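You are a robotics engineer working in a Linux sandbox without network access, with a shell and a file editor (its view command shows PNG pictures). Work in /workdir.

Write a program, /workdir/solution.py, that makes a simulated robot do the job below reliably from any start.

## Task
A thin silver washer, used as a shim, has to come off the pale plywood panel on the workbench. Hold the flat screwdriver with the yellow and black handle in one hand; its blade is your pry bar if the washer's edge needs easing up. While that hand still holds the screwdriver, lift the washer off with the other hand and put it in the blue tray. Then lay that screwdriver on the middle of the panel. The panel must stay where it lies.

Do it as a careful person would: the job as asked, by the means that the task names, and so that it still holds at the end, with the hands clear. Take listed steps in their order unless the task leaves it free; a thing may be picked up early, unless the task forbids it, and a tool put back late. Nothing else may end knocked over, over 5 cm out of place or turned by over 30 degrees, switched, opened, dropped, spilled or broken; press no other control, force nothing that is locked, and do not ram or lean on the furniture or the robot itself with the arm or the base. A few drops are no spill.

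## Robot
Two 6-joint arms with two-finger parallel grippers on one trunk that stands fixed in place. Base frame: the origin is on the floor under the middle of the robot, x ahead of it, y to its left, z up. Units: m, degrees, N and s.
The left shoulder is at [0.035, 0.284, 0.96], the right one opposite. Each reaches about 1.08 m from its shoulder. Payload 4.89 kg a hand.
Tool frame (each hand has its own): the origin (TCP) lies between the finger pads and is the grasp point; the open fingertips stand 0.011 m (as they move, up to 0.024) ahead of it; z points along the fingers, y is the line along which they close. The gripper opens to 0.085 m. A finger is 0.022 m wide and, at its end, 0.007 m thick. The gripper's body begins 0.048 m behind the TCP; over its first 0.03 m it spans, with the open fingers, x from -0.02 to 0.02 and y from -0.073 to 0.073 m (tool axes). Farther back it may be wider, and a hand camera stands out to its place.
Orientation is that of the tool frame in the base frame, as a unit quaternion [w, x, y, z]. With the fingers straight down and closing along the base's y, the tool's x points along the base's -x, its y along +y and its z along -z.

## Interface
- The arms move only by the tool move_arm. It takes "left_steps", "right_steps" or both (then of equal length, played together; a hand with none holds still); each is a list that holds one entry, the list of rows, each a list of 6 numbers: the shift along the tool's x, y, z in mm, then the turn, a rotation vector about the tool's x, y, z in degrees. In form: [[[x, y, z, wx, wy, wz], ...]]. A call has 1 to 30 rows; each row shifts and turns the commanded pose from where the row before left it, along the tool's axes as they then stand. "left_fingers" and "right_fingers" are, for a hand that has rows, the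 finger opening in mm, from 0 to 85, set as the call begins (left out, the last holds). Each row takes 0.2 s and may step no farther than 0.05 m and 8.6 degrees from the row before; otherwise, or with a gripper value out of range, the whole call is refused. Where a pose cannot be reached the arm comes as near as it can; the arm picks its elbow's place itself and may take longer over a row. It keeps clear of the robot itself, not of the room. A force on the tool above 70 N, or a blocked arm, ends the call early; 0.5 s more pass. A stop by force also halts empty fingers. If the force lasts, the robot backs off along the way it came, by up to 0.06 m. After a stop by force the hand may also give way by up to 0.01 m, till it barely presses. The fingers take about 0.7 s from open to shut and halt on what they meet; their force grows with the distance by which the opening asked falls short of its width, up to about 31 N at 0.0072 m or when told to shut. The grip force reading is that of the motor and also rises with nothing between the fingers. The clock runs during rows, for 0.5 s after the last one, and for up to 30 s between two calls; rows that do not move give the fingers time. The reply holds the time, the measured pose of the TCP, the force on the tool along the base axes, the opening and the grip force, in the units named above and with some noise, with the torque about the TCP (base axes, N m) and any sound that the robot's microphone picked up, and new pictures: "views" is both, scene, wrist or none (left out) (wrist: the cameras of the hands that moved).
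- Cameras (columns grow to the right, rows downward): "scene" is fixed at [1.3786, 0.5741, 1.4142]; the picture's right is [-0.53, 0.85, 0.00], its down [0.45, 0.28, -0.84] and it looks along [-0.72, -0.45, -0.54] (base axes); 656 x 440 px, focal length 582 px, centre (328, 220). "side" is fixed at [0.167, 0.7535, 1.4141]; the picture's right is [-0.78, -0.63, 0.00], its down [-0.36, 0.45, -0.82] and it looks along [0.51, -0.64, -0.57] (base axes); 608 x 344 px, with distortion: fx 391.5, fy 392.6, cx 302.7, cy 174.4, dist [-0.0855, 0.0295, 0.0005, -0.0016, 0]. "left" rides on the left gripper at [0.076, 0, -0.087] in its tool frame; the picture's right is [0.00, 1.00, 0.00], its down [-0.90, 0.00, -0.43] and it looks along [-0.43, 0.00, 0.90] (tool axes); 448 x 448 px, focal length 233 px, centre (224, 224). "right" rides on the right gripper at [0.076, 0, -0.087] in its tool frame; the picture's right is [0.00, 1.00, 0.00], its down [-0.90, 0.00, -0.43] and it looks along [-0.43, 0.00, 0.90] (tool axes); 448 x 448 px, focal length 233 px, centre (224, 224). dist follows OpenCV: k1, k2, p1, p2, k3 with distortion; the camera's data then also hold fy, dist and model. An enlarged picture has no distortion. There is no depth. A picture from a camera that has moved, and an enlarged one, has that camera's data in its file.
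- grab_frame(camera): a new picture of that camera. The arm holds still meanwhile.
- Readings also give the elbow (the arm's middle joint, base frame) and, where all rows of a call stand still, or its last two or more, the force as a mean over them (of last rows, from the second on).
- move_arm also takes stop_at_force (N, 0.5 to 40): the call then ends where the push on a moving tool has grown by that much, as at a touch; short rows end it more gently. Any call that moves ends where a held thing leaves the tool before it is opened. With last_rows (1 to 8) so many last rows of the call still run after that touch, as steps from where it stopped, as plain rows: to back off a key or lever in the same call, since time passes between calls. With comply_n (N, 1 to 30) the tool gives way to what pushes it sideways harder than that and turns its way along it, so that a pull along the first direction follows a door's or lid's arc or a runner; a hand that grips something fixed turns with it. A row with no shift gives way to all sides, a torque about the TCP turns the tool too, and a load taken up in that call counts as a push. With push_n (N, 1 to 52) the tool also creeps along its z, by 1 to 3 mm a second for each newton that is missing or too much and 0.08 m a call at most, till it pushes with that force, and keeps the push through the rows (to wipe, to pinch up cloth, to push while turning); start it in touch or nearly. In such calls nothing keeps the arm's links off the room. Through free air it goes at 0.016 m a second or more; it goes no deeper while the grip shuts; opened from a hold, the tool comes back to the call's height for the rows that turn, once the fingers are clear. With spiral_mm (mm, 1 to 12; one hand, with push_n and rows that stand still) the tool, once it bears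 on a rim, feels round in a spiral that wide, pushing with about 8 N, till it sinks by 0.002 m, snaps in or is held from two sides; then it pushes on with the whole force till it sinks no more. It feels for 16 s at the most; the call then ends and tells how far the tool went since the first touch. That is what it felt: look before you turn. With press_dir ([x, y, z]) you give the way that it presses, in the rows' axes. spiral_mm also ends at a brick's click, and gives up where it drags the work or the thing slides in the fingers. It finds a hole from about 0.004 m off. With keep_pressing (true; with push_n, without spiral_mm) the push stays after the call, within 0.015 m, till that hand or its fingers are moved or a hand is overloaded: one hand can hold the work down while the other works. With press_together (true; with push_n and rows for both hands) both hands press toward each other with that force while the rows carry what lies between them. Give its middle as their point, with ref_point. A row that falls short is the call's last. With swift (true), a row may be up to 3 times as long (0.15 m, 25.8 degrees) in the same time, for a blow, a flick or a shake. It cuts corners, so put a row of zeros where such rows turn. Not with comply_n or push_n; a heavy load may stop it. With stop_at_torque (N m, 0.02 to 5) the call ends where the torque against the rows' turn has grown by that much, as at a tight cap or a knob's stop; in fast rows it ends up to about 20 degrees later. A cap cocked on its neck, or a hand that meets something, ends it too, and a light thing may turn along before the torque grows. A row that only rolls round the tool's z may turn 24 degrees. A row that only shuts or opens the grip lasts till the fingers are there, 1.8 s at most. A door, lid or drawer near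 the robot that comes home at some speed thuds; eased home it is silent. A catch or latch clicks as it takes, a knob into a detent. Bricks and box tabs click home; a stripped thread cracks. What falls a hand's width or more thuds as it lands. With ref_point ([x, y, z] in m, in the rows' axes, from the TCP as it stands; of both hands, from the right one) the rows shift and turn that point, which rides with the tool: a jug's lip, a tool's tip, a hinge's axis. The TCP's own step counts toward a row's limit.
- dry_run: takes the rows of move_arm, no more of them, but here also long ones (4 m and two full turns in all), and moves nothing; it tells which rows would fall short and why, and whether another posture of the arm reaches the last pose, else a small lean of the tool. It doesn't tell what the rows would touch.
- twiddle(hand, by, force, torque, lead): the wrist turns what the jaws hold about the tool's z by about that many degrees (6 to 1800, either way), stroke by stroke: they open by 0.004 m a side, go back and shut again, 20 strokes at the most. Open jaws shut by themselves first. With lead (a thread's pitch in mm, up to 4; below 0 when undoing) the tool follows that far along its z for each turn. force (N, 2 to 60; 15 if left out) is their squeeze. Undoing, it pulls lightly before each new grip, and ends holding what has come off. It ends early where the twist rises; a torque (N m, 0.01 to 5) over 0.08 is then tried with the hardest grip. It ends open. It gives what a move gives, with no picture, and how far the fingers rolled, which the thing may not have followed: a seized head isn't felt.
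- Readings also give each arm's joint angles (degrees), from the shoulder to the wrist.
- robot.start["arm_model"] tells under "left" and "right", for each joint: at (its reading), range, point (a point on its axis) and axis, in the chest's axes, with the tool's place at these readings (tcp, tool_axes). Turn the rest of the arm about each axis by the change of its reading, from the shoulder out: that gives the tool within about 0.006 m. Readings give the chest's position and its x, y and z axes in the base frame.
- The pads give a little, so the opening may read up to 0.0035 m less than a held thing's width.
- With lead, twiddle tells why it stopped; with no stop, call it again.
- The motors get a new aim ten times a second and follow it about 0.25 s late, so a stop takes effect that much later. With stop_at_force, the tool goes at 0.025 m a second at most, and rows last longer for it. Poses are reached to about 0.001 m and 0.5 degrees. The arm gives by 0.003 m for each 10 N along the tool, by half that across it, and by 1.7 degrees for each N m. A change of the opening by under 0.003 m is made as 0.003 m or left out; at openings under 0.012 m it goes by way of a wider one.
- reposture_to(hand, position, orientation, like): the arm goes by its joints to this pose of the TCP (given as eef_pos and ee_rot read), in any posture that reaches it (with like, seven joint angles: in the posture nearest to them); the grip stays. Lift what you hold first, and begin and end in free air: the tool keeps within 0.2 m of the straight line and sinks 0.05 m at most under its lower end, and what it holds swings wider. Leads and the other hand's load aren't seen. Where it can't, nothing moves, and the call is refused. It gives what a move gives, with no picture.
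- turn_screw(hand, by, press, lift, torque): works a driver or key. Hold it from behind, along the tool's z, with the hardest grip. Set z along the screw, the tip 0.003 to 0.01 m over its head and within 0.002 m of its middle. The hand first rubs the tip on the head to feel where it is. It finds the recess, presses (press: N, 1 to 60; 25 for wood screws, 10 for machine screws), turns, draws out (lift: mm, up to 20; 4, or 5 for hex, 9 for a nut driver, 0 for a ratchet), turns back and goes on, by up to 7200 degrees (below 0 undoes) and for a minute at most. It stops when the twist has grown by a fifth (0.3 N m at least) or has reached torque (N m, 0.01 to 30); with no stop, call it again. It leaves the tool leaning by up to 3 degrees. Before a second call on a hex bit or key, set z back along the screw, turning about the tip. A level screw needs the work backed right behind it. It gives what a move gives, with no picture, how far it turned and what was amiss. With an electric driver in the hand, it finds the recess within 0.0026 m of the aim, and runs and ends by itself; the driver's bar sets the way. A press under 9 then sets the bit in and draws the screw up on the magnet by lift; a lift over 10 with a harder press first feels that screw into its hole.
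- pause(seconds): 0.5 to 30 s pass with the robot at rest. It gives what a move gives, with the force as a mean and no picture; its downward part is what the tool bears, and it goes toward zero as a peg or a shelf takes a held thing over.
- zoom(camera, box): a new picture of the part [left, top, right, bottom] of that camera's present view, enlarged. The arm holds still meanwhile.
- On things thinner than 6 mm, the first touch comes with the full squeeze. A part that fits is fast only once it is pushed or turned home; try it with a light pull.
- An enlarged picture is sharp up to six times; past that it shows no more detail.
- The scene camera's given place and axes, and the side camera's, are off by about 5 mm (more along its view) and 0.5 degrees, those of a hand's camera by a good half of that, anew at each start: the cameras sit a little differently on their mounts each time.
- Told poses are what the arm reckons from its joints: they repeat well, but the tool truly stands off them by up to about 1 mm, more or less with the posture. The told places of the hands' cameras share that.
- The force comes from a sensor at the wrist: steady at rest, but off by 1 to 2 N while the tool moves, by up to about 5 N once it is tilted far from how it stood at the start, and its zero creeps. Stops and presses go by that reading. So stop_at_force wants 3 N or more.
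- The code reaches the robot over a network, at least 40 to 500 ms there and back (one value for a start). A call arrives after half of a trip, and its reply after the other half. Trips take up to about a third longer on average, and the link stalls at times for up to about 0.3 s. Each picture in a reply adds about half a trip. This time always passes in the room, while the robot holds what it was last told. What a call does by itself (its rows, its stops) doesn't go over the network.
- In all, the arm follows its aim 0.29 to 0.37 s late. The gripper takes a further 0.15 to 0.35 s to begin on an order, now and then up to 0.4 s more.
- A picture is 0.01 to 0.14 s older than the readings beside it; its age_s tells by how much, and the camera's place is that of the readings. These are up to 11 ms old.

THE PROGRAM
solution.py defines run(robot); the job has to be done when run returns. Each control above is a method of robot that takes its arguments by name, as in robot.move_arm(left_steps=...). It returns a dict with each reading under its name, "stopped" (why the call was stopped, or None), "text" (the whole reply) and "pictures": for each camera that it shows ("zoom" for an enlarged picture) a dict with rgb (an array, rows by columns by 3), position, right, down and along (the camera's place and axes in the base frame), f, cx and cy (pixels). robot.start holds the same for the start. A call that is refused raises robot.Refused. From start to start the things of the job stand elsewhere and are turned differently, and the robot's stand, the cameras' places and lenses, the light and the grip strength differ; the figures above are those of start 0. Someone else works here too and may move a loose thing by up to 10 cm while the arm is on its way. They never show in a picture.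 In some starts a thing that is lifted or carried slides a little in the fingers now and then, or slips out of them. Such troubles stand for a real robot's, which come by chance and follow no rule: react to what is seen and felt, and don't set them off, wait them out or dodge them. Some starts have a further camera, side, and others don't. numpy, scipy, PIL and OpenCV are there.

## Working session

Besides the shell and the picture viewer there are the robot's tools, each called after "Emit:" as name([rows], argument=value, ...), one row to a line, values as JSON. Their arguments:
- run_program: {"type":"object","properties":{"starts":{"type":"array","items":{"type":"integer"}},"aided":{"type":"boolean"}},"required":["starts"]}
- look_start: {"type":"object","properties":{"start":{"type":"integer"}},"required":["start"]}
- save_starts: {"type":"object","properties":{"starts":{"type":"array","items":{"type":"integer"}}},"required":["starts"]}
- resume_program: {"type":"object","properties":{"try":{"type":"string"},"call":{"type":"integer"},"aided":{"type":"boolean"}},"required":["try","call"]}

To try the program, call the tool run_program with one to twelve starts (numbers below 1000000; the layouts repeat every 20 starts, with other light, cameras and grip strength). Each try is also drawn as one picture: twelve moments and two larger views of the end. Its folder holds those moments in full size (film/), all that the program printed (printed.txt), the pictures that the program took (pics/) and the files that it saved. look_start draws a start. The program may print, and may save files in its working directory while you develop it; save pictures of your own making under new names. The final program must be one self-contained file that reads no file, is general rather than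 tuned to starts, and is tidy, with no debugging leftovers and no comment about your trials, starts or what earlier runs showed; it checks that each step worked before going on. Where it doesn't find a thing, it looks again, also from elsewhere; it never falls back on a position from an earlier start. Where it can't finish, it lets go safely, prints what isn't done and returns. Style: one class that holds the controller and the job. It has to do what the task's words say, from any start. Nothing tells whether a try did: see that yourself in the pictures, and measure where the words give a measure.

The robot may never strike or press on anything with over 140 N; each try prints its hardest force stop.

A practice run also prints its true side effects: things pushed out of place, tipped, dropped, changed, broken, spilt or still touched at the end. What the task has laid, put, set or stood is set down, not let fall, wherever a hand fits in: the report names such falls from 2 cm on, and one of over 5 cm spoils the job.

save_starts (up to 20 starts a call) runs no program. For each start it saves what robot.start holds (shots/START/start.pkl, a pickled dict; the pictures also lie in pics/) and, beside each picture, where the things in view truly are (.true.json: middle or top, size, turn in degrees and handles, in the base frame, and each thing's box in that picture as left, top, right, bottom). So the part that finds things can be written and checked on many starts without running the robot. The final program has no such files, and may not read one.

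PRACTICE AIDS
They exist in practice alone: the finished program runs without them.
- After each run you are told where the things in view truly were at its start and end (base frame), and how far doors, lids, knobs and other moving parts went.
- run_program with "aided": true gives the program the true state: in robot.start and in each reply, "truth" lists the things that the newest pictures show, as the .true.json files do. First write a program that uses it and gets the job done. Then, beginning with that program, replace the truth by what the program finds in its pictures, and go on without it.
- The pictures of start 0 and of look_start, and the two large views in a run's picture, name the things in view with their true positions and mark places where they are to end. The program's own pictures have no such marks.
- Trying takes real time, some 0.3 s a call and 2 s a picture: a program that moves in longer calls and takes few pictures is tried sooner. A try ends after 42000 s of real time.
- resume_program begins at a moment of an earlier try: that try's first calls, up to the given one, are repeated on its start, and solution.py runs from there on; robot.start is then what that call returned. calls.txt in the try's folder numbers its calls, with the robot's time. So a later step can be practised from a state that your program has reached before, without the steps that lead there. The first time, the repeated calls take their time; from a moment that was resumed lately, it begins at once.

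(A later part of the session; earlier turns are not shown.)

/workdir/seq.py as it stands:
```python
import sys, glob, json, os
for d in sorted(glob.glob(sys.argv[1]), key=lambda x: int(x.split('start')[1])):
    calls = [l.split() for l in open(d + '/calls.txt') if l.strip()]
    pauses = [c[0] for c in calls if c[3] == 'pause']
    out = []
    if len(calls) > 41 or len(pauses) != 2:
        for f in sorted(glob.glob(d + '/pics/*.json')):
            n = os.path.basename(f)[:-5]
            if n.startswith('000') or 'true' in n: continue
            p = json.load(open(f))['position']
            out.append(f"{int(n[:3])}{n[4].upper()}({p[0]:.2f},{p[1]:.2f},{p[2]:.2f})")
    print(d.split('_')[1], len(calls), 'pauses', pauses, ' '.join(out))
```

```bash
cd /workdir && python seq.py 'runs/027_*' | cut -c1-420
```

```text
start2000 48 pauses ['22', '29', '43'] 1L(0.50,0.47,1.17) 3R(0.57,-0.12,1.17) 4L(0.69,0.33,0.95) 6L(0.69,0.33,0.91) 17R(0.57,-0.12,1.17) 18R(0.76,-0.20,0.96) 20R(0.76,-0.20,0.89) 28R(0.63,-0.40,0.89) 35R(0.63,-0.40,0.96) 36R(0.57,-0.12,1.17) 45L(0.56,0.13,1.17) 46L(0.74,0.15,0.95) 48L(0.74,0.16,0.90) 63L(0.76,-0.08,0.98)
start2001 41 pauses ['26', '36'] 
start2002 37 pauses ['22', '32'] 
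start2003 41 pauses ['26', '36'] 
start2004 37 pauses ['22', '32'] 
start2005 69 pauses ['11', '31', '41', '54', '64'] 1L(0.56,0.47,1.16) 3R(0.59,-0.06,1.16) 4L(0.59,0.43,0.95) 6L(0.58,0.43,0.91) 19L(0.59,0.52,1.17) 20L(0.64,0.47,0.95) 22L(0.63,0.47,0.90) 32R(0.59,-0.06,1.16) 33R(0.65,-0.24,0.96) 35R(0.65,-0.23,0.89) 45R(0.64,-0.24,0.95) 47R(0.65,-0.24,0.96) 48R(0.65,-0.24,0.89) 59R(0.64,-0.24,0.96) 60R(0.65,-0.24,0.96) 61R(0.65,-0.24,0.89) 69R(0.63,-0.35,0.89) 75R(0.63,-0.35,0.96) 7
start2006 41 pauses ['26', '36'] 
start2007 64 pauses ['21', '34', '49', '59'] 1L(0.55,0.42,1.16) 3R(0.62,-0.02,1.16) 4L(0.62,0.34,0.95) 6L(0.62,0.34,0.90) 17R(0.62,-0.02,1.16) 18R(0.78,-0.09,0.96) 20R(0.78,-0.09,0.89) 28R(0.69,-0.27,0.89) 34R(0.69,-0.27,0.95) 36R(0.80,-0.21,0.95) 51R(0.78,-0.29,0.95) 54R(0.80,-0.21,0.95) 64R(0.68,-0.30,0.89) 71R(0.68,-0.30,0.95) 72R(0.62,-0.02,1.17) 84L(0.81,0.17,0.98)
start2008 49 pauses ['21', '34', '44'] 1L(0.52,0.39,1.18) 3R(0.52,-0.12,1.18) 4L(0.65,0.27,0.95) 6L(0.65,0.27,0.90) 17R(0.52,-0.12,1.18) 18R(0.60,-0.18,0.96) 20R(0.60,-0.18,0.89) 28R(0.53,-0.36,0.89) 33R(0.52,-0.36,0.95) 34R(0.55,-0.31,0.96) 36R(0.55,-0.31,0.89) 44R(0.51,-0.41,0.89) 51R(0.51,-0.41,0.95) 52R(0.52,-0.12,1.17) 64L(0.71,0.07,0.98)
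start2009 37 pauses ['22', '32'] 
start2010 48 pauses ['10', '33', '43'] 1L(0.62,0.45,1.17) 3R(0.63,-0.12,1.17) 4L(0.74,0.58,0.95) 6L(0.74,0.58,0.90) 17L(0.61,0.46,1.17) 19L(0.76,0.59,0.95) 20L(0.76,0.60,0.90) 31R(0.63,-0.12,1.17) 32R(0.68,-0.17,0.96) 34R(0.68,-0.17,0.89) 42R(0.62,-0.41,0.89) 48R(0.62,-0.41,0.96) 50R(0.62,-0.12,1.17) 62L(0.81,0.07,0.98)
start2011 60 pauses ['10', '32', '45', '55'] 1L(0.55,0.34,1.18) 3R(0.56,-0.12,1.18) 4L(0.60,0.34,0.95) 6L(0.60,0.35,0.91) 17L(0.54,0.35,1.17) 19L(0.60,0.34,0.95) 20L(0.60,0.34,0.90) 31R(0.56,-0.12,1.18) 32R(0.73,-0.07,0.96) 34R(0.73,-0.07,0.89) 42R(0.66,-0.29,0.89) 47R(0.66,-0.29,0.95) 48R(0.68,-0.24,0.96) 50R(0.68,-0.24,0.89) 58R(0.62,-0.42,0.88) 64R(0.63,-0.42,0.96) 66R(0.57,-0.12,1.17) 78L(0.76,0.07,0.98)
```

View /workdir/runs/027_start2005/film.png

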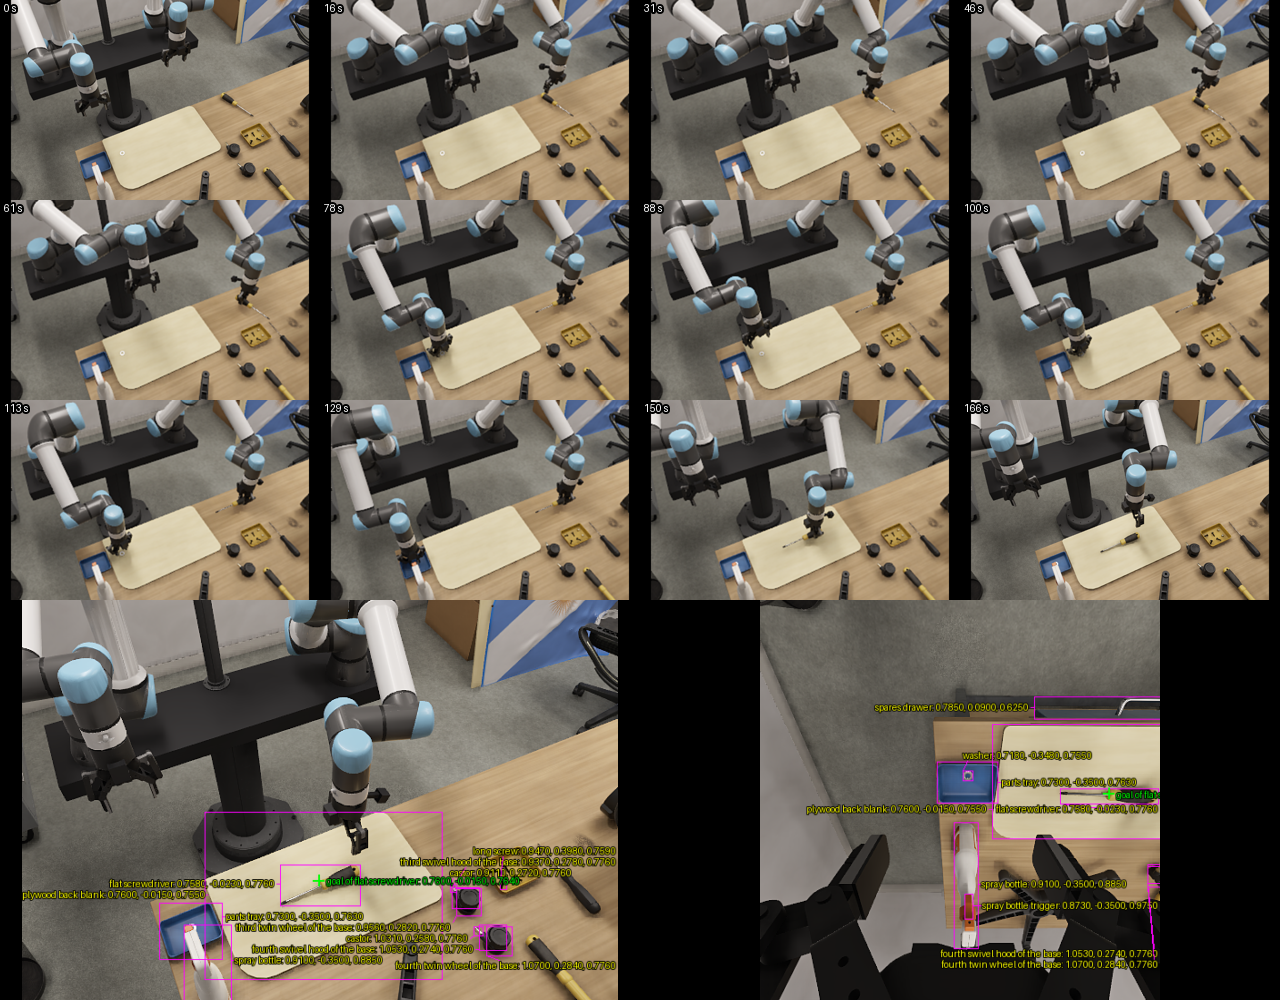

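Emit:
run_program(starts=[2012,2013,2014,2015,2016,2017,2018,2019,2021,2027,2039,2045])

```text
start 2012: the program ran to its end; ended at 109 s after 41 calls; force stops 0; side effects: none; picture: runs/028_start2012/film.png
truly, at the start (base frame, m): flat screwdriver middle [0.685, 0.538, 0.765], turned -130.0 degrees; washer middle [0.834, -0.148, 0.762], turned -17.0 degrees; parts tray middle [0.73, -0.3, 0.763], turned 90.0 degrees; plywood back blank middle [0.76, 0.035, 0.755], turned 0.0 degrees; spray bottle trigger middle [0.873, -0.3, 0.975], turned to -0.0 degrees (shut 0.0, open 20.0); spray bottle middle [0.91, -0.3, 0.885], turned 0.0 degrees
truly, at the end (base frame, m): flat screwdriver middle [0.756, 0.031, 0.776], turned -91.0 degrees; washer middle [0.718, -0.297, 0.755], turned -44.0 degrees; parts tray middle [0.73, -0.3, 0.763], turned 90.0 degrees; plywood back blank middle [0.76, 0.035, 0.755], turned 0.0 degrees; spray bottle trigger middle [0.873, -0.3, 0.975], turned to -0.0 degrees (shut 0.0, open 20.0); castor middle [0.911, 0.322, 0.776], turned 80.0 degrees; spares drawer middle [0.785, 0.14, 0.625], slid to 0.0 (shut 0.0, open 0.36); third swivel hood of the base middle [0.937, 0.328, 0.776], turned to -0.0 degrees (shut 0.0, open 360.0); third twin wheel of the base middle [0.956, 0.332, 0.776], turned to 0.0 degrees (shut 0.0, open 360.0); castor middle [1.031, 0.308, 0.776], turned 100.0 degrees; fourth swivel hood of the base middle [1.053, 0.324, 0.776], turned to -0.0 degrees (shut 0.0, open 360.0); spray bottle middle [0.91, -0.3, 0.885], turned 0.0 degrees; long screw middle [0.903, 0.448, 0.759], turned 27.0 degrees; fourth twin wheel of the base middle [1.07, 0.334, 0.776], turned to 0.0 degrees (shut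 0.0, open 360.0); long screw middle [0.947, 0.448, 0.759], turned 74.0 degrees
truly, parts that move: spray bottle trigger turns from 0 (shut) to 20 (open) degrees: -0 at the start, -0 to -0 on the way, -0 at the end; third swivel hood of the base turns from 0 (shut) to 360 (open) degrees: -0 at the start, -0 to -0 on the way, -0 at the end; third twin wheel of the base turns from 0 (shut) to 360 (open) degrees: 0 at the start, 0 to 0 on the way, 0 at the end; spares drawer slides from 0 (shut) to 360 (open) mm: 0 at the start, 0 to 0 on the way, 0 at the end; fourth swivel hood of the base turns from 0 (shut) to 360 (open) degrees: -0 at the start, -0 to -0 on the way, -0 at the end; fourth twin wheel of the base turns from 0 (shut) to 360 (open) degrees: 0 at the start, 0 to 0 on the way, 0 at the end
Done: find the things
Done: pick up the screwdriver
Done: put the washer in the tray
Done: lay the screwdriver on the middle of the panel

start 2013: the program ran to its end; ended at 107 s after 37 calls; force stops 0; side effects: none; picture: runs/028_start2013/film.png
truly, at the start (base frame, m): flat screwdriver middle [0.61, 0.329, 0.765], turned -56.0 degrees; washer middle [0.607, -0.064, 0.762], turned 25.0 degrees; parts tray middle [0.68, -0.4, 0.763], turned 90.0 degrees; plywood back blank middle [0.71, -0.065, 0.755], turned 0.0 degrees; spray bottle trigger middle [0.823, -0.4, 0.975], turned to -0.0 degrees (shut 0.0, open 20.0); spray bottle middle [0.86, -0.4, 0.885], turned 0.0 degrees
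truly, at the end (base frame, m): flat screwdriver middle [0.71, -0.07, 0.776], turned -90.0 degrees; washer middle [0.671, -0.395, 0.755], turned -11.0 degrees; parts tray middle [0.68, -0.4, 0.763], turned 90.0 degrees; plywood back blank middle [0.71, -0.065, 0.755], turned 0.0 degrees; spray bottle trigger middle [0.823, -0.4, 0.975], turned to -0.0 degrees (shut 0.0, open 20.0); castor middle [0.861, 0.222, 0.776], turned 80.0 degrees; spares drawer middle [0.735, 0.04, 0.625], slid to 0.0 (shut 0.0, open 0.36); third swivel hood of the base middle [0.887, 0.228, 0.776], turned to -0.0 degrees (shut 0.0, open 360.0); third twin wheel of the base middle [0.906, 0.232, 0.776], turned to 0.0 degrees (shut 0.0, open 360.0); castor middle [0.981, 0.208, 0.776], turned 100.0 degrees; fourth swivel hood of the base middle [1.003, 0.224, 0.776], turned to -0.0 degrees (shut 0.0, open 360.0); spray bottle middle [0.86, -0.4, 0.885], turned 0.0 degrees; long screw middle [0.853, 0.348, 0.759], turned 27.0 degrees; fourth twin wheel of the base middle [1.02, 0.234, 0.776], turned to 0.0 degrees (shut 0.0, open 360.0); long screw middle [0.897, 0.348, 0.759], turned 74.0 degrees
truly, parts that move: spray bottle trigger turns from 0 (shut) to 20 (open) degrees: -0 at the start, -0 to -0 on the way, -0 at the end; tool drawer slides from 0 (shut) to 360 (open) mm: 0 at the start, 0 to 0 on the way, 0 at the end; third swivel hood of the base turns from 0 (shut) to 360 (open) degrees: -0 at the start, -0 to -0 on the way, -0 at the end; third twin wheel of the base turns from 0 (shut) to 360 (open) degrees: 0 at the start, 0 to 0 on the way, 0 at the end; spares drawer slides from 0 (shut) to 360 (open) mm: 0 at the start, 0 to 0 on the way, 0 at the end; fourth swivel hood of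 the base turns from 0 (shut) to 360 (open) degrees: -0 at the start, -0 to -0 on the way, -0 at the end; fourth twin wheel of the base turns from 0 (shut) to 360 (open) degrees: 0 at the start, 0 to 0 on the way, 0 at the end
Done: find the things
Done: pick up the screwdriver
Done: put the washer in the tray
Done: lay the screwdriver on the middle of the panel

start 2014: the program ran to its end; ended at 105 s after 41 calls; force stops 0; side effects: none; picture: runs/028_start2014/film.png
truly, at the start (base frame, m): flat screwdriver middle [0.655, 0.463, 0.765], turned -106.0 degrees; washer middle [0.592, -0.242, 0.762], turned -128.0 degrees; parts tray middle [0.609, -0.417, 0.763], turned 173.0 degrees; plywood back blank middle [0.71, -0.065, 0.755], turned 0.0 degrees; spray bottle trigger middle [0.823, -0.4, 0.975], turned to -0.0 degrees (shut 0.0, open 20.0); spray bottle middle [0.86, -0.4, 0.885], turned 0.0 degrees; castor middle [0.861, 0.222, 0.776], turned 80.0 degrees; third swivel hood of the base middle [0.887, 0.228, 0.776], turned to -0.0 degrees (shut 0.0, open 360.0); third twin wheel of the base middle [0.906, 0.232, 0.776], turned to 0.0 degrees (shut 0.0, open 360.0); spares drawer middle [0.735, 0.04, 0.625], slid to 0.0 (shut 0.0, open 0.36); long screw middle [0.853, 0.348, 0.759], turned 27.0 degrees; long screw middle [0.864, 0.388, 0.759], turned 121.0 degrees; long screw middle [0.897, 0.348, 0.759], turned 74.0 degrees; castor middle [0.981, 0.208, 0.776], turned 100.0 degrees; parts tray middle [0.875, 0.39, 0.763], turned 90.0 degrees
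truly, at the end (base frame, m): flat screwdriver middle [0.706, -0.067, 0.776], turned -90.0 degrees; washer middle [0.599, -0.413, 0.755], turned -147.0 degrees; parts tray middle [0.609, -0.417, 0.763], turned 173.0 degrees; plywood back blank middle [0.71, -0.065, 0.755], turned 0.0 degrees; spray bottle trigger middle [0.823, -0.4, 0.975], turned to -0.0 degrees (shut 0.0, open 20.0); castor middle [0.861, 0.222, 0.776], turned 80.0 degrees; spares drawer middle [0.735, 0.04, 0.625], slid to 0.0 (shut 0.0, open 0.36); third swivel hood of the base middle [0.887, 0.228, 0.776], turned to -0.0 degrees (shut 0.0, open 360.0); third twin wheel of the base middle [0.906, 0.232, 0.776], turned to 0.0 degrees (shut 0.0, open 360.0); castor middle [0.981, 0.208, 0.776], turned 100.0 degrees; fourth swivel hood of the base middle [1.003, 0.224, 0.776], turned to -0.0 degrees (shut 0.0, open 360.0); spray bottle middle [0.86, -0.4, 0.885], turned 0.0 degrees; long screw middle [0.853, 0.348, 0.759], turned 27.0 degrees; fourth twin wheel of the base middle [1.02, 0.234, 0.776], turned to 0.0 degrees (shut 0.0, open 360.0); long screw middle [0.897, 0.348, 0.759], turned 74.0 degrees
truly, parts that move: spray bottle trigger turns from 0 (shut) to 20 (open) degrees: -0 at the start, -0 to -0 on the way, -0 at the end; third swivel hood of the base turns from 0 (shut) to 360 (open) degrees: -0 at the start, -0 to -0 on the way, -0 at the end; third twin wheel of the base turns from 0 (shut) to 360 (open) degrees: 0 at the start, 0 to 0 on the way, 0 at the end; spares drawer slides from 0 (shut) to 360 (open) mm: 0 at the start, 0 to 0 on the way, 0 at the end; fourth swivel hood of the base turns from 0 (shut) to 360 (open) degrees: -0 at the start, -0 to -0 on the way, -0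 at the end; fourth twin wheel of the base turns from 0 (shut) to 360 (open) degrees: 0 at the start, 0 to 0 on the way, 0 at the end
Done: find the things
Done: pick up the screwdriver
Done: put the washer in the tray
Done: lay the screwdriver on the middle of the panel

start 2015: the program ran to its end; ended at 106 s after 37 calls; force stops 0; side effects: none; picture: runs/028_start2015/film.png
truly, at the start (base frame, m): flat screwdriver middle [0.688, 0.464, 0.765], turned -42.0 degrees; washer middle [0.718, -0.097, 0.762], turned -146.0 degrees; parts tray middle [0.73, -0.35, 0.763], turned 90.0 degrees; plywood back blank middle [0.76, -0.015, 0.755], turned 0.0 degrees; spray bottle trigger middle [0.873, -0.35, 0.975], turned to -0.0 degrees (shut 0.0, open 20.0); castor middle [0.911, 0.272, 0.776], turned 80.0 degrees; third swivel hood of the base middle [0.937, 0.278, 0.776], turned to -0.0 degrees (shut 0.0, open 360.0); long screw middle [0.903, 0.398, 0.759], turned 27.0 degrees; third twin wheel of the base middle [0.956, 0.282, 0.776], turned to 0.0 degrees (shut 0.0, open 360.0); spray bottle middle [0.91, -0.35, 0.885], turned 0.0 degrees; long screw middle [0.914, 0.438, 0.759], turned 121.0 degrees; long screw middle [0.947, 0.398, 0.759], turned 74.0 degrees; parts tray middle [0.925, 0.44, 0.763], turned 90.0 degrees; short screw middle [0.905, 0.48, 0.759], turned -50.0 degrees; long screw middle [0.95, 0.444, 0.759], turned 168.0 degrees; short screw middle [0.939, 0.477, 0.759], turned -3.0 degrees
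truly, at the end (base frame, m): flat screwdriver middle [0.76, -0.024, 0.776], turned -90.0 degrees; washer middle [0.723, -0.348, 0.755], turned -169.0 degrees; parts tray middle [0.73, -0.35, 0.763], turned 90.0 degrees; plywood back blank middle [0.76, -0.015, 0.755], turned 0.0 degrees; spray bottle trigger middle [0.873, -0.35, 0.975], turned to -0.0 degrees (shut 0.0, open 20.0); castor middle [0.911, 0.272, 0.776], turned 80.0 degrees; spares drawer middle [0.785, 0.09, 0.625], slid to 0.0 (shut 0.0, open 0.36); third swivel hood of the base middle [0.937, 0.278, 0.776], turned to -0.0 degrees (shut 0.0, open 360.0); third twin wheel of the base middle [0.956, 0.282, 0.776], turned to 0.0 degrees (shut 0.0, open 360.0); castor middle [1.031, 0.258, 0.776], turned 100.0 degrees; fourth swivel hood of the base middle [1.053, 0.274, 0.776], turned to -0.0 degrees (shut 0.0, open 360.0); spray bottle middle [0.91, -0.35, 0.885], turned 0.0 degrees; fourth twin wheel of the base middle [1.07, 0.284, 0.776], turned to 0.0 degrees (shut 0.0, open 360.0); long screw middle [0.903, 0.398, 0.759], turned 27.0 degrees; long screw middle [0.947, 0.398, 0.759], turned 74.0 degrees
truly, parts that move: spray bottle trigger turns from 0 (shut) to 20 (open) degrees: -0 at the start, -0 to -0 on the way, -0 at the end; third swivel hood of the base turns from 0 (shut) to 360 (open) degrees: -0 at the start, -0 to -0 on the way, -0 at the end; third twin wheel of the base turns from 0 (shut) to 360 (open) degrees: 0 at the start, 0 to 0 on the way, 0 at the end; tool drawer slides from 0 (shut) to 360 (open) mm: 0 at the start, 0 to 0 on the way, 0 at the end; spares drawer slides from 0 (shut) to 360 (open) mm: 0 at the start, 0 to 0 on the way, 0 at the end; fourth swivel hood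 of the base turns from 0 (shut) to 360 (open) degrees: -0 at the start, -0 to -0 on the way, -0 at the end; fourth twin wheel of the base turns from 0 (shut) to 360 (open) degrees: 0 at the start, 0 to 0 on the way, 0 at the end
Done: find the things
Done: pick up the screwdriver
Done: put the washer in the tray
Done: lay the screwdriver on the middle of the panel

start 2016: the program ran to its end; ended at 212 s after 85 calls; force stops 0; side effects: none; picture: runs/028_start2016/film.png
truly, at the start (base frame, m): flat screwdriver middle [0.765, 0.48, 0.765], turned -86.0 degrees; washer middle [0.709, -0.005, 0.762], turned 129.0 degrees; parts tray middle [0.68, -0.35, 0.763], turned 90.0 degrees; plywood back blank middle [0.71, -0.015, 0.755], turned 0.0 degrees; spray bottle trigger middle [0.823, -0.35, 0.975], turned to -0.0 degrees (shut 0.0, open 20.0); spray bottle middle [0.86, -0.35, 0.885], turned 0.0 degrees; castor middle [0.861, 0.272, 0.776], turned 80.0 degrees; long screw middle [0.853, 0.398, 0.759], turned 27.0 degrees; third swivel hood of the base middle [0.887, 0.278, 0.776], turned to -0.0 degrees (shut 0.0, open 360.0); long screw middle [0.864, 0.438, 0.759], turned 121.0 degrees; short screw middle [0.855, 0.48, 0.759], turned -50.0 degrees; third twin wheel of the base middle [0.906, 0.282, 0.776], turned to 0.0 degrees (shut 0.0, open 360.0); parts tray middle [0.875, 0.44, 0.763], turned 90.0 degrees
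truly, at the end (base frame, m): flat screwdriver middle [0.705, -0.016, 0.776], turned -91.0 degrees; washer middle [0.669, -0.347, 0.755], turned 99.0 degrees; parts tray middle [0.68, -0.35, 0.763], turned 90.0 degrees; plywood back blank middle [0.71, -0.015, 0.755], turned 0.0 degrees; spray bottle trigger middle [0.823, -0.35, 0.975], turned to -0.0 degrees (shut 0.0, open 20.0); castor middle [0.861, 0.272, 0.776], turned 80.0 degrees; spares drawer middle [0.735, 0.09, 0.625], slid to 0.0 (shut 0.0, open 0.36); third swivel hood of the base middle [0.887, 0.278, 0.776], turned to -0.0 degrees (shut 0.0, open 360.0); third twin wheel of the base middle [0.906, 0.282, 0.776], turned to 0.0 degrees (shut 0.0, open 360.0); castor middle [0.981, 0.258, 0.776], turned 100.0 degrees; fourth swivel hood of the base middle [1.003, 0.274, 0.776], turned to -0.0 degrees (shut 0.0, open 360.0); spray bottle middle [0.86, -0.35, 0.885], turned 0.0 degrees; long screw middle [0.853, 0.398, 0.759], turned 27.0 degrees; fourth twin wheel of the base middle [1.02, 0.284, 0.776], turned to 0.0 degrees (shut 0.0, open 360.0); long screw middle [0.897, 0.398, 0.759], turned 74.0 degrees
truly, parts that move: spray bottle trigger turns from 0 (shut) to 20 (open) degrees: -0 at the start, -0 to -0 on the way, -0 at the end; third swivel hood of the base turns from 0 (shut) to 360 (open) degrees: -0 at the start, -0 to -0 on the way, -0 at the end; third twin wheel of the base turns from 0 (shut) to 360 (open) degrees: 0 at the start, 0 to 0 on the way, 0 at the end; spares drawer slides from 0 (shut) to 360 (open) mm: 0 at the start, 0 to 0 on the way, 0 at the end; fourth swivel hood of the base turns from 0 (shut) to 360 (open) degrees: -0 at the start, -0 to -0 on the way, -0 at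 the end; fourth twin wheel of the base turns from 0 (shut) to 360 (open) degrees: 0 at the start, 0 to 0 on the way, 0 at the end
Done: find the things
Done: pick up the screwdriver
Done: put the washer in the tray
Done: lay the screwdriver on the middle of the panel

start 2017: the program ran to its end; ended at 107 s after 37 calls; force stops 0; side effects: none; picture: runs/028_start2017/film.png
truly, at the start (base frame, m): flat screwdriver middle [0.704, 0.513, 0.765], turned 18.0 degrees; washer middle [0.638, -0.171, 0.762], turned -31.0 degrees; parts tray middle [0.73, -0.35, 0.763], turned 90.0 degrees; plywood back blank middle [0.76, -0.015, 0.755], turned 0.0 degrees; castor middle [0.911, 0.272, 0.776], turned 80.0 degrees; third swivel hood of the base middle [0.937, 0.278, 0.776], turned to -0.0 degrees (shut 0.0, open 360.0); long screw middle [0.903, 0.398, 0.759], turned 27.0 degrees; third twin wheel of the base middle [0.956, 0.282, 0.776], turned to 0.0 degrees (shut 0.0, open 360.0); spray bottle trigger middle [0.873, -0.35, 0.975], turned to -0.0 degrees (shut 0.0, open 20.0); long screw middle [0.914, 0.438, 0.759], turned 121.0 degrees; long screw middle [0.947, 0.398, 0.759], turned 74.0 degrees; parts tray middle [0.925, 0.44, 0.763], turned 90.0 degrees; short screw middle [0.905, 0.48, 0.759], turned -50.0 degrees; long screw middle [0.95, 0.444, 0.759], turned 168.0 degrees; castor middle [1.031, 0.258, 0.776], turned 100.0 degrees; spray bottle middle [0.91, -0.35, 0.885], turned 0.0 degrees
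truly, at the end (base frame, m): flat screwdriver middle [0.761, -0.021, 0.776], turned -90.0 degrees; washer middle [0.724, -0.347, 0.755], turned -55.0 degrees; parts tray middle [0.73, -0.35, 0.763], turned 90.0 degrees; plywood back blank middle [0.76, -0.015, 0.755], turned 0.0 degrees; spray bottle trigger middle [0.873, -0.35, 0.975], turned to -0.0 degrees (shut 0.0, open 20.0); castor middle [0.911, 0.272, 0.776], turned 80.0 degrees; spares drawer middle [0.785, 0.09, 0.625], slid to 0.0 (shut 0.0, open 0.36); third swivel hood of the base middle [0.937, 0.278, 0.776], turned to -0.0 degrees (shut 0.0, open 360.0); third twin wheel of the base middle [0.956, 0.282, 0.776], turned to 0.0 degrees (shut 0.0, open 360.0); castor middle [1.031, 0.258, 0.776], turned 100.0 degrees; fourth swivel hood of the base middle [1.053, 0.274, 0.776], turned to -0.0 degrees (shut 0.0, open 360.0); spray bottle middle [0.91, -0.35, 0.885], turned 0.0 degrees; fourth twin wheel of the base middle [1.07, 0.284, 0.776], turned to 0.0 degrees (shut 0.0, open 360.0); long screw middle [0.903, 0.398, 0.759], turned 27.0 degrees; long screw middle [0.947, 0.398, 0.759], turned 74.0 degrees
truly, parts that move: third swivel hood of the base turns from 0 (shut) to 360 (open) degrees: -0 at the start, -0 to -0 on the way, -0 at the end; third twin wheel of the base turns from 0 (shut) to 360 (open) degrees: 0 at the start, 0 to 0 on the way, 0 at the end; spray bottle trigger turns from 0 (shut) to 20 (open) degrees: -0 at the start, -0 to -0 on the way, -0 at the end; tool drawer slides from 0 (shut) to 360 (open) mm: 0 at the start, 0 to 0 on the way, 0 at the end; spares drawer slides from 0 (shut) to 360 (open) mm: 0 at the start, 0 to 0 on the way, 0 at the end; fourth swivel hood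 of the base turns from 0 (shut) to 360 (open) degrees: -0 at the start, -0 to -0 on the way, -0 at the end; fourth twin wheel of the base turns from 0 (shut) to 360 (open) degrees: 0 at the start, 0 to 0 on the way, 0 at the end
Done: find the things
Done: pick up the screwdriver
Done: put the washer in the tray
Done: lay the screwdriver on the middle of the panel

start 2018: the program ran to its end; ended at 179 s after 73 calls; force stops 0; side effects: none; picture: runs/028_start2018/film.png
truly, at the start (base frame, m): flat screwdriver middle [0.704, 0.477, 0.765], turned -67.0 degrees; washer middle [0.732, -0.237, 0.762], turned -8.0 degrees; parts tray middle [0.687, -0.415, 0.763], turned 0.0 degrees; plywood back blank middle [0.76, -0.065, 0.755], turned 0.0 degrees; spray bottle trigger middle [0.873, -0.4, 0.975], turned to -0.0 degrees (shut 0.0, open 20.0); castor middle [0.911, 0.222, 0.776], turned 80.0 degrees; long screw middle [0.903, 0.348, 0.759], turned 27.0 degrees; long screw middle [0.914, 0.388, 0.759], turned 121.0 degrees; third swivel hood of the base middle [0.937, 0.228, 0.776], turned to -0.0 degrees (shut 0.0, open 360.0); short screw middle [0.905, 0.43, 0.759], turned -50.0 degrees; parts tray middle [0.925, 0.39, 0.763], turned 90.0 degrees; third twin wheel of the base middle [0.956, 0.232, 0.776], turned to 0.0 degrees (shut 0.0, open 360.0); long screw middle [0.947, 0.348, 0.759], turned 74.0 degrees; long screw middle [0.95, 0.394, 0.759], turned 168.0 degrees; short screw middle [0.939, 0.427, 0.759], turned -3.0 degrees; spray bottle middle [0.91, -0.4, 0.885], turned 0.0 degrees
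truly, at the end (base frame, m): flat screwdriver middle [0.76, -0.07, 0.776], turned -90.0 degrees; washer middle [0.69, -0.387, 0.755], turned 77.0 degrees; parts tray middle [0.687, -0.415, 0.763], turned 0.0 degrees; plywood back blank middle [0.76, -0.065, 0.755], turned 0.0 degrees; spray bottle trigger middle [0.873, -0.4, 0.975], turned to -0.0 degrees (shut 0.0, open 20.0); castor middle [0.911, 0.222, 0.776], turned 80.0 degrees; spares drawer middle [0.785, 0.04, 0.625], slid to 0.0 (shut 0.0, open 0.36); third swivel hood of the base middle [0.937, 0.228, 0.776], turned to -0.0 degrees (shut 0.0, open 360.0); third twin wheel of the base middle [0.956, 0.232, 0.776], turned to 0.0 degrees (shut 0.0, open 360.0); castor middle [1.031, 0.208, 0.776], turned 100.0 degrees; fourth swivel hood of the base middle [1.053, 0.224, 0.776], turned to -0.0 degrees (shut 0.0, open 360.0); spray bottle middle [0.91, -0.4, 0.885], turned 0.0 degrees; long screw middle [0.903, 0.348, 0.759], turned 27.0 degrees; fourth twin wheel of the base middle [1.07, 0.234, 0.776], turned to 0.0 degrees (shut 0.0, open 360.0); long screw middle [0.947, 0.348, 0.759], turned 74.0 degrees
truly, parts that move: spray bottle trigger turns from 0 (shut) to 20 (open) degrees: -0 at the start, -0 to -0 on the way, -0 at the end; third swivel hood of the base turns from 0 (shut) to 360 (open) degrees: -0 at the start, -0 to -0 on the way, -0 at the end; third twin wheel of the base turns from 0 (shut) to 360 (open) degrees: 0 at the start, 0 to 0 on the way, 0 at the end; tool drawer slides from 0 (shut) to 360 (open) mm: 0 at the start, 0 to 0 on the way, 0 at the end; spares drawer slides from 0 (shut) to 360 (open) mm: 0 at the start, 0 to 0 on the way, 0 at the end; fourth swivel hood of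 the base turns from 0 (shut) to 360 (open) degrees: -0 at the start, -0 to -0 on the way, -0 at the end; fourth twin wheel of the base turns from 0 (shut) to 360 (open) degrees: 0 at the start, 0 to 0 on the way, 0 at the end
Done: find the things
Done: pick up the screwdriver
Done: put the washer in the tray
Done: lay the screwdriver on the middle of the panel

start 2019: the program ran to its end; ended at 203 s after 83 calls; force stops 0; side effects: none; picture: runs/028_start2019/film.png
truly, at the start (base frame, m): flat screwdriver middle [0.78, 0.597, 0.765], turned -146.0 degrees; washer middle [0.853, -0.019, 0.762], turned -103.0 degrees; parts tray middle [0.756, -0.364, 0.763], turned -160.0 degrees; plywood back blank middle [0.81, -0.015, 0.755], turned 0.0 degrees; spray bottle trigger middle [0.923, -0.35, 0.975], turned to -0.0 degrees (shut 0.0, open 20.0)
truly, at the end (base frame, m): flat screwdriver middle [0.812, -0.02, 0.774], turned -86.0 degrees; washer middle [0.744, -0.365, 0.755], turned -136.0 degrees; parts tray middle [0.756, -0.364, 0.763], turned -160.0 degrees; plywood back blank middle [0.81, -0.015, 0.755], turned 0.0 degrees; spray bottle trigger middle [0.923, -0.35, 0.975], turned to -0.0 degrees (shut 0.0, open 20.0); castor middle [0.961, 0.272, 0.776], turned 80.0 degrees; spares drawer middle [0.835, 0.09, 0.625], slid to 0.0 (shut 0.0, open 0.36); third swivel hood of the base middle [0.987, 0.278, 0.776], turned to -0.0 degrees (shut 0.0, open 360.0); third twin wheel of the base middle [1.006, 0.282, 0.776], turned to 0.0 degrees (shut 0.0, open 360.0); castor middle [1.081, 0.258, 0.776], turned 100.0 degrees; fourth swivel hood of the base middle [1.103, 0.274, 0.776], turned to -0.0 degrees (shut 0.0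, open 360.0); spray bottle middle [0.96, -0.35, 0.885], turned 0.0 degrees; fourth twin wheel of the base middle [1.12, 0.284, 0.776], turned to 0.0 degrees (shut 0.0, open 360.0); long screw middle [0.953, 0.398, 0.759], turned 27.0 degrees; long screw middle [0.997, 0.398, 0.759], turned 74.0 degrees
truly, parts that move: spray bottle trigger turns from 0 (shut) to 20 (open) degrees: -0 at the start, -0 to -0 on the way, -0 at the end; third swivel hood of the base turns from 0 (shut) to 360 (open) degrees: -0 at the start, -0 to -0 on the way, -0 at the end; third twin wheel of the base turns from 0 (shut) to 360 (open) degrees: 0 at the start, 0 to 0 on the way, 0 at the end; spares drawer slides from 0 (shut) to 360 (open) mm: 0 at the start, 0 to 0 on the way, 0 at the end; fourth swivel hood of the base turns from 0 (shut) to 360 (open) degrees: -0 at the start, -0 to -0 on the way, -0 at the end; fourth twin wheel of the base turns from 0 (shut) to 360 (open) degrees: 0 at the start, 0 to 0 on the way, 0 at the end
Done: find the things
Done: pick up the screwdriver
Done: put the washer in the tray
Done: lay the screwdriver on the middle of the panel

start 2021: the program ran to its end; ended at 152 s after 60 calls; force stops 0; side effects: none; picture: runs/028_start2021/film.png
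truly, at the start (base frame, m): flat screwdriver middle [0.76, 0.482, 0.765], turned -14.0 degrees; washer middle [0.863, -0.201, 0.762], turned -138.0 degrees; parts tray middle [0.814, -0.366, 0.763], turned 161.0 degrees; plywood back blank middle [0.81, -0.015, 0.755], turned 0.0 degrees; castor middle [0.961, 0.272, 0.776], turned 80.0 degrees; spray bottle trigger middle [0.923, -0.35, 0.975], turned to -0.0 degrees (shut 0.0, open 20.0)
truly, at the end (base frame, m): flat screwdriver middle [0.806, -0.023, 0.776], turned -89.0 degrees; washer middle [0.802, -0.364, 0.755], turned -152.0 degrees; parts tray middle [0.814, -0.366, 0.763], turned 161.0 degrees; plywood back blank middle [0.81, -0.015, 0.755], turned 0.0 degrees; spray bottle trigger middle [0.923, -0.35, 0.975], turned to -0.0 degrees (shut 0.0, open 20.0); castor middle [0.961, 0.272, 0.776], turned 80.0 degrees; spares drawer middle [0.835, 0.09, 0.625], slid to 0.0 (shut 0.0, open 0.36); third swivel hood of the base middle [0.987, 0.278, 0.776], turned to -0.0 degrees (shut 0.0, open 360.0); third twin wheel of the base middle [1.006, 0.282, 0.776], turned to 0.0 degrees (shut 0.0, open 360.0); castor middle [1.081, 0.258, 0.776], turned 100.0 degrees; fourth swivel hood of the base middle [1.103, 0.274, 0.776], turned to -0.0 degrees (shut 0.0, open 360.0); spray bottle middle [0.96, -0.35, 0.885], turned 0.0 degrees; long screw middle [0.954, 0.397, 0.759], turned 26.0 degrees; fourth twin wheel of the base middle [1.12, 0.284, 0.776], turned to 0.0 degrees (shut 0.0, open 360.0); long screw middle [0.997, 0.398, 0.759], turned 74.0 degrees
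truly, parts that move: spray bottle trigger turns from 0 (shut) to 20 (open) degrees: -0 at the start, -0 to -0 on the way, -0 at the end; tool drawer slides from 0 (shut) to 360 (open) mm: 0 at the start, 0 to 0 on the way, 0 at the end; third swivel hood of the base turns from 0 (shut) to 360 (open) degrees: -0 at the start, -0 to -0 on the way, -0 at the end; third twin wheel of the base turns from 0 (shut) to 360 (open) degrees: 0 at the start, 0 to 0 on the way, 0 at the end; spares drawer slides from 0 (shut) to 360 (open) mm: 0 at the start, 0 to 0 on the way, 0 at the end; fourth swivel hood of the base turns from 0 (shut) to 360 (open) degrees: -0 at the start, -0 to -0 on the way, -0 at the end; fourth twin wheel of the base turns from 0 (shut) to 360 (open) degrees: 0 at the start, 0 to 0 on the way, 0 at the end
Done: find the things
Done: pick up the screwdriver
Done: put the washer in the tray
Done: lay the screwdriver on the middle of the panel

start 2027: the program ran to its end; ended at 126 s after 47 calls; force stops 0; side effects: none; picture: runs/028_start2027/film.png
truly, at the start (base frame, m): flat screwdriver middle [0.739, 0.423, 0.765], turned 35.0 degrees; washer middle [0.852, -0.054, 0.762], turned 83.0 degrees; parts tray middle [0.78, -0.3, 0.763], turned 90.0 degrees; plywood back blank middle [0.81, 0.035, 0.755], turned 0.0 degrees; spray bottle trigger middle [0.923, -0.3, 0.975], turned to -0.0 degrees (shut 0.0, open 20.0)
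truly, at the end (base frame, m): flat screwdriver middle [0.808, 0.028, 0.776], turned -91.0 degrees; washer middle [0.77, -0.297, 0.755], turned 52.0 degrees; parts tray middle [0.78, -0.3, 0.763], turned 90.0 degrees; plywood back blank middle [0.81, 0.035, 0.755], turned 0.0 degrees; spray bottle trigger middle [0.923, -0.3, 0.975], turned to -0.0 degrees (shut 0.0, open 20.0); castor middle [0.961, 0.322, 0.776], turned 80.0 degrees; spares drawer middle [0.835, 0.14, 0.625], slid to 0.0 (shut 0.0, open 0.36); third swivel hood of the base middle [0.987, 0.328, 0.776], turned to -0.0 degrees (shut 0.0, open 360.0); third twin wheel of the base middle [1.006, 0.332, 0.776], turned to 0.0 degrees (shut 0.0, open 360.0); castor middle [1.081, 0.308, 0.776], turned 100.0 degrees; fourth swivel hood of the base middle [1.103, 0.324, 0.776], turned to -0.0 degrees (shut 0.0, open 360.0); spray bottle middle [0.96, -0.3, 0.885], turned 0.0 degrees; fourth twin wheel of the base middle [1.12, 0.334, 0.776], turned to 0.0 degrees (shut 0.0, open 360.0); long screw middle [0.953, 0.448, 0.759], turned 27.0 degrees; long screw middle [0.997, 0.448, 0.759], turned 74.0 degrees
truly, parts that move: spray bottle trigger turns from 0 (shut) to 20 (open) degrees: -0 at the start, -0 to -0 on the way, -0 at the end; third swivel hood of the base turns from 0 (shut) to 360 (open) degrees: -0 at the start, -0 to -0 on the way, -0 at the end; third twin wheel of the base turns from 0 (shut) to 360 (open) degrees: 0 at the start, 0 to 0 on the way, 0 at the end; spares drawer slides from 0 (shut) to 360 (open) mm: 0 at the start, 0 to 0 on the way, 0 at the end; tool drawer slides from 0 (shut) to 360 (open) mm: 0 at the start, 0 to 0 on the way, 0 at the end; fourth swivel hood of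 the base turns from 0 (shut) to 360 (open) degrees: -0 at the start, -0 to -0 on the way, -0 at the end; fourth twin wheel of the base turns from 0 (shut) to 360 (open) degrees: 0 at the start, 0 to 0 on the way, 0 at the end
Done: find the things
Done: pick up the screwdriver
Done: put the washer in the tray
Done: lay the screwdriver on the middle of the panel

start 2039: the program ran to its end; ended at 99 s after 37 calls; force stops 0; side effects: none; picture: runs/028_start2039/film.png
truly, at the start (base frame, m): flat screwdriver middle [0.78, 0.597, 0.765], turned -146.0 degrees; washer middle [0.853, -0.019, 0.762], turned -103.0 degrees; parts tray middle [0.756, -0.364, 0.763], turned -160.0 degrees; plywood back blank middle [0.81, -0.015, 0.755], turned 0.0 degrees; spray bottle trigger middle [0.923, -0.35, 0.975], turned to -0.0 degrees (shut 0.0, open 20.0); spray bottle middle [0.96, -0.35, 0.885], turned 0.0 degrees
truly, at the end (base frame, m): flat screwdriver middle [0.807, -0.02, 0.776], turned -90.0 degrees; washer middle [0.747, -0.36, 0.755], turned -129.0 degrees; parts tray middle [0.756, -0.364, 0.763], turned -160.0 degrees; plywood back blank middle [0.81, -0.015, 0.755], turned 0.0 degrees; spray bottle trigger middle [0.923, -0.35, 0.975], turned to -0.0 degrees (shut 0.0, open 20.0); castor middle [0.961, 0.272, 0.776], turned 80.0 degrees; spares drawer middle [0.835, 0.09, 0.625], slid to 0.0 (shut 0.0, open 0.36); third swivel hood of the base middle [0.987, 0.278, 0.776], turned to -0.0 degrees (shut 0.0, open 360.0); third twin wheel of the base middle [1.006, 0.282, 0.776], turned to 0.0 degrees (shut 0.0, open 360.0); castor middle [1.081, 0.258, 0.776], turned 100.0 degrees; fourth swivel hood of the base middle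 [1.103, 0.274, 0.776], turned to -0.0 degrees (shut 0.0, open 360.0); spray bottle middle [0.96, -0.35, 0.885], turned 0.0 degrees; long screw middle [0.953, 0.398, 0.759], turned 27.0 degrees; fourth twin wheel of the base middle [1.12, 0.284, 0.776], turned to 0.0 degrees (shut 0.0, open 360.0); long screw middle [0.997, 0.398, 0.759], turned 74.0 degrees
truly, parts that move: spray bottle trigger turns from 0 (shut) to 20 (open) degrees: -0 at the start, -0 to -0 on the way, -0 at the end; third swivel hood of the base turns from 0 (shut) to 360 (open) degrees: -0 at the start, -0 to -0 on the way, -0 at the end; third twin wheel of the base turns from 0 (shut) to 360 (open) degrees: 0 at the start, 0 to 0 on the way, 0 at the end; spares drawer slides from 0 (shut) to 360 (open) mm: 0 at the start, 0 to 0 on the way, 0 at the end; fourth swivel hood of the base turns from 0 (shut) to 360 (open) degrees: -0 at the start, -0 to -0 on the way, -0 at the end; fourth twin wheel of the base turns from 0 (shut) to 360 (open) degrees: 0 at the start, 0 to 0 on the way, 0 at the end
Done: find the things
Done: pick up the screwdriver
Done: put the washer in the tray
Done: lay the screwdriver on the middle of the panel

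start 2045: the program ran to its end; ended at 200 s after 85 calls; force stops 0; side effects: none; picture: runs/028_start2045/film.png
truly, at the start (base frame, m): flat screwdriver middle [0.718, 0.477, 0.765], turned 21.0 degrees; washer middle [0.722, -0.212, 0.762], turned -137.0 degrees; parts tray middle [0.73, -0.35, 0.763], turned 90.0 degrees; plywood back blank middle [0.76, -0.015, 0.755], turned 0.0 degrees; spray bottle trigger middle [0.873, -0.35, 0.975], turned to -0.0 degrees (shut 0.0, open 20.0); spray bottle middle [0.91, -0.35, 0.885], turned 0.0 degrees
truly, at the end (base frame, m): flat screwdriver middle [0.761, -0.019, 0.776], turned -89.0 degrees; washer middle [0.719, -0.347, 0.755], turned -153.0 degrees; parts tray middle [0.73, -0.35, 0.763], turned 90.0 degrees; plywood back blank middle [0.76, -0.015, 0.755], turned 0.0 degrees; spray bottle trigger middle [0.873, -0.35, 0.975], turned to -0.0 degrees (shut 0.0, open 20.0); castor middle [0.911, 0.272, 0.776], turned 80.0 degrees; spares drawer middle [0.785, 0.09, 0.625], slid to 0.0 (shut 0.0, open 0.36); third swivel hood of the base middle [0.937, 0.278, 0.776], turned to -0.0 degrees (shut 0.0, open 360.0); third twin wheel of the base middle [0.956, 0.282, 0.776], turned to 0.0 degrees (shut 0.0, open 360.0); castor middle [1.031, 0.258, 0.776], turned 100.0 degrees; fourth swivel hood of the base middle [1.053, 0.274, 0.776], turned to -0.0 degrees (shut 0.0, open 360.0); spray bottle middle [0.91, -0.35, 0.885], turned 0.0 degrees; fourth twin wheel of the base middle [1.07, 0.284, 0.776], turned to 0.0 degrees (shut 0.0, open 360.0); long screw middle [0.903, 0.398, 0.759], turned 27.0 degrees; long screw middle [0.947, 0.398, 0.759], turned 74.0 degrees
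truly, parts that move: spray bottle trigger turns from 0 (shut) to 20 (open) degrees: -0 at the start, -0 to -0 on the way, -0 at the end; tool drawer slides from 0 (shut) to 360 (open) mm: 0 at the start, 0 to 0 on the way, 0 at the end; third swivel hood of the base turns from 0 (shut) to 360 (open) degrees: -0 at the start, -0 to -0 on the way, -0 at the end; third twin wheel of the base turns from 0 (shut) to 360 (open) degrees: 0 at the start, 0 to 0 on the way, 0 at the end; spares drawer slides from 0 (shut) to 360 (open) mm: 0 at the start, 0 to 0 on the way, 0 at the end; fourth swivel hood of the base turns from 0 (shut) to 360 (open) degrees: -0 at the start, -0 to -0 on the way, -0 at the end; fourth twin wheel of the base turns from 0 (shut) to 360 (open) degrees: 0 at the start, 0 to 0 on the way, 0 at the end
Done: find the things
Done: pick up the screwdriver
Done: put the washer in the tray
Done: lay the screwdriver on the middle of the panel
```

```bash
cd /workdir && python seq.py 'runs/028_*' | cut -c1-900
```

```text
start2012 41 pauses ['26', '36'] 
start2013 37 pauses ['22', '32'] 
start2014 41 pauses ['26', '36'] 
start2015 37 pauses ['22', '32'] 
start2016 85 pauses ['10', '36', '43', '54', '66', '80'] 1L(0.59,0.47,1.18) 3R(0.52,-0.08,1.18) 4L(0.75,0.62,0.94) 6L(0.76,0.62,0.90) 17L(0.57,0.49,1.17) 19L(0.75,0.62,0.95) 21L(0.76,0.63,0.90) 31R(0.52,-0.08,1.18) 32R(0.65,-0.05,0.96) 34R(0.65,-0.05,0.89) 35R(0.64,-0.06,0.95) 36R(0.70,-0.09,0.96) 38R(0.70,-0.09,0.89) 46R(0.58,-0.35,0.89) 52R(0.58,-0.35,0.96) 54R(0.52,-0.07,1.17) 62L(0.51,0.13,1.17) 64L(0.68,0.16,0.96) 65L(0.69,0.16,0.91) 77L(0.50,0.17,1.17) 78L(0.68,0.16,0.96) 80L(0.68,0.16,0.91) 92L(0.50,0.05,1.17) 93L(0.68,0.08,0.96) 95L(0.69,0.08,0.91) 109L(0.71,-0.03,0.98)
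start2017 37 pauses ['22', '32'] 
start2018 73 pauses ['20', '32', '44', '58', '68'] 1L(0.51,0.47,1.17) 3R(0.57,-0.12,1.17) 4L(0.65,0.61,0.95) 6L(0.65,0.61,0.91) 16R(0.57,-0.12,1.17) 17R(0.66,-0.26,0.96) 19R(0.66,-0.26,0.89) 31R(0.65,-0.26,0.96) 32R(0.66,-0.26,0.96) 34R(0.66,-0.26,0.89) 42R(0.60,-0.38,0.89) 47R(0.60,-0.38,0.95) 49R(0.71,-0.39,0.96) 50R(0.71,-0.39,0.89) 58R(0.63,-0.42,0.89) 63R(0.62,-0.43,0.95) 66R(0.70,-0.35,0.95) 76R(0.64,-0.44,0.89) 81R(0.64,-0.45,0.96) 82R(0.57,-0.12,1.17) 93L(0.76,0.07,0.98)
start2019 83 pauses ['11', '32', '42', '54', '68', '78'] 1L(0.60,0.58,1.17) 3R(0.62,-0.07,1.17) 4L(0.77,0.59,0.94) 6L(0.77,0.59,0.90) 18L(0.56,0.53,1.17) 20L(0.77,0.54,0.95) 22L(0.77,0.54,0.90) 32R(0.62,-0.07,1.17) 33R(0.78,-0.05,0.96) 35R(0.78,-0.05,0.89) 47R(0.77,-0.06,0.95) 48R(0.78,-0.05,0.96) 50R(0.78,-0.05,0.89) 61R(0.77,-0.06,0.96) 62R(0.79,-0.06,0.96) 63R(0.79,-0.05,0.89) 71R(0.72,-0.21,0.89) 76R(0.71,-0.21,0.95) 77R(0.75,-0.16,0.96) 78R(0.75,-0.16,0.89) 86R(0.68,-0.37,0.89) 87R(0.65,-0.37,0.89) 93R(0.65,-0.37,0.96) 94R(0.62,-0.07,1.17) 106L(0.81,-0.04,0.98)
start2021 60 pauses ['11', '22', '45', '55'] 1L(0.57,0.50,1.17) 3R(0.62,-0.06,1.17) 4L(0.62,0.51,0.94) 6L(0.62,0.52,0.90) 19L(0.64,0.49,1.17) 20L(0.75,0.63,0.95) 22L(0.75,0.64,0.90) 33L(0.66,0.54,1.17) 35L(0.75,0.63,0.95) 36L(0.76,0.64,0.90) 47R(0.62,-0.06,1.17) 48R(0.79,-0.22,0.96) 50R(0.79,-0.22,0.89) 58R(0.71,-0.37,0.89) 64R(0.71,-0.37,0.96) 66R(0.62,-0.07,1.17) 78L(0.81,0.12,0.98)
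start2027 47 pauses ['19', '32', '42'] 1L(0.55,0.42,1.17) 3R(0.62,-0.02,1.17) 4L(0.62,0.35,0.94) 6L(0.62,0.34,0.90) 17R(0.62,-0.02,1.17) 18R(0.78,-0.09,0.96) 20R(0.78,-0.09,0.89) 30R(0.77,-0.09,0.95) 32R(0.79,-0.09,0.96) 33R(0.79,-0.09,0.89) 41R(0.68,-0.30,0.89) 48R(0.68,-0.30,0.95) 50R(0.62,-0.02,1.17) 62L(0.81,0.17,0.98)
start2039 37 pauses ['22', '32'] 
start2045 85 pauses ['10', '22', '34', '47', '70', '80'] 1L(0.53,0.47,1.18) 3R(0.56,-0.07,1.18) 4L(0.59,0.43,0.94) 6L(0.59,0.43,0.90) 17L(0.52,0.47,1.17) 19L(0.58,0.43,0.95) 20L(0.58,0.43,0.90) 33L(0.58,0.51,1.17) 35L(0.60,0.43,0.95) 36L(0.60,0.42,0.90) 49L(0.59,0.52,1.17) 51L(0.62,0.42,0.95) 52L(0.62,0.42,0.90) 66L(0.59,0.53,1.17) 68L(0.66,0.47,0.95) 69L(0.65,0.47,0.90) 80R(0.56,-0.07,1.18) 81R(0.65,-0.23,0.96) 82R(0.65,-0.23,0.89) 89R(0.63,-0.35,0.89) 96R(0.63,-0.35,0.96) 97R(0.57,-0.07,1.17) 108L(0.76,0.12,0.98)
```

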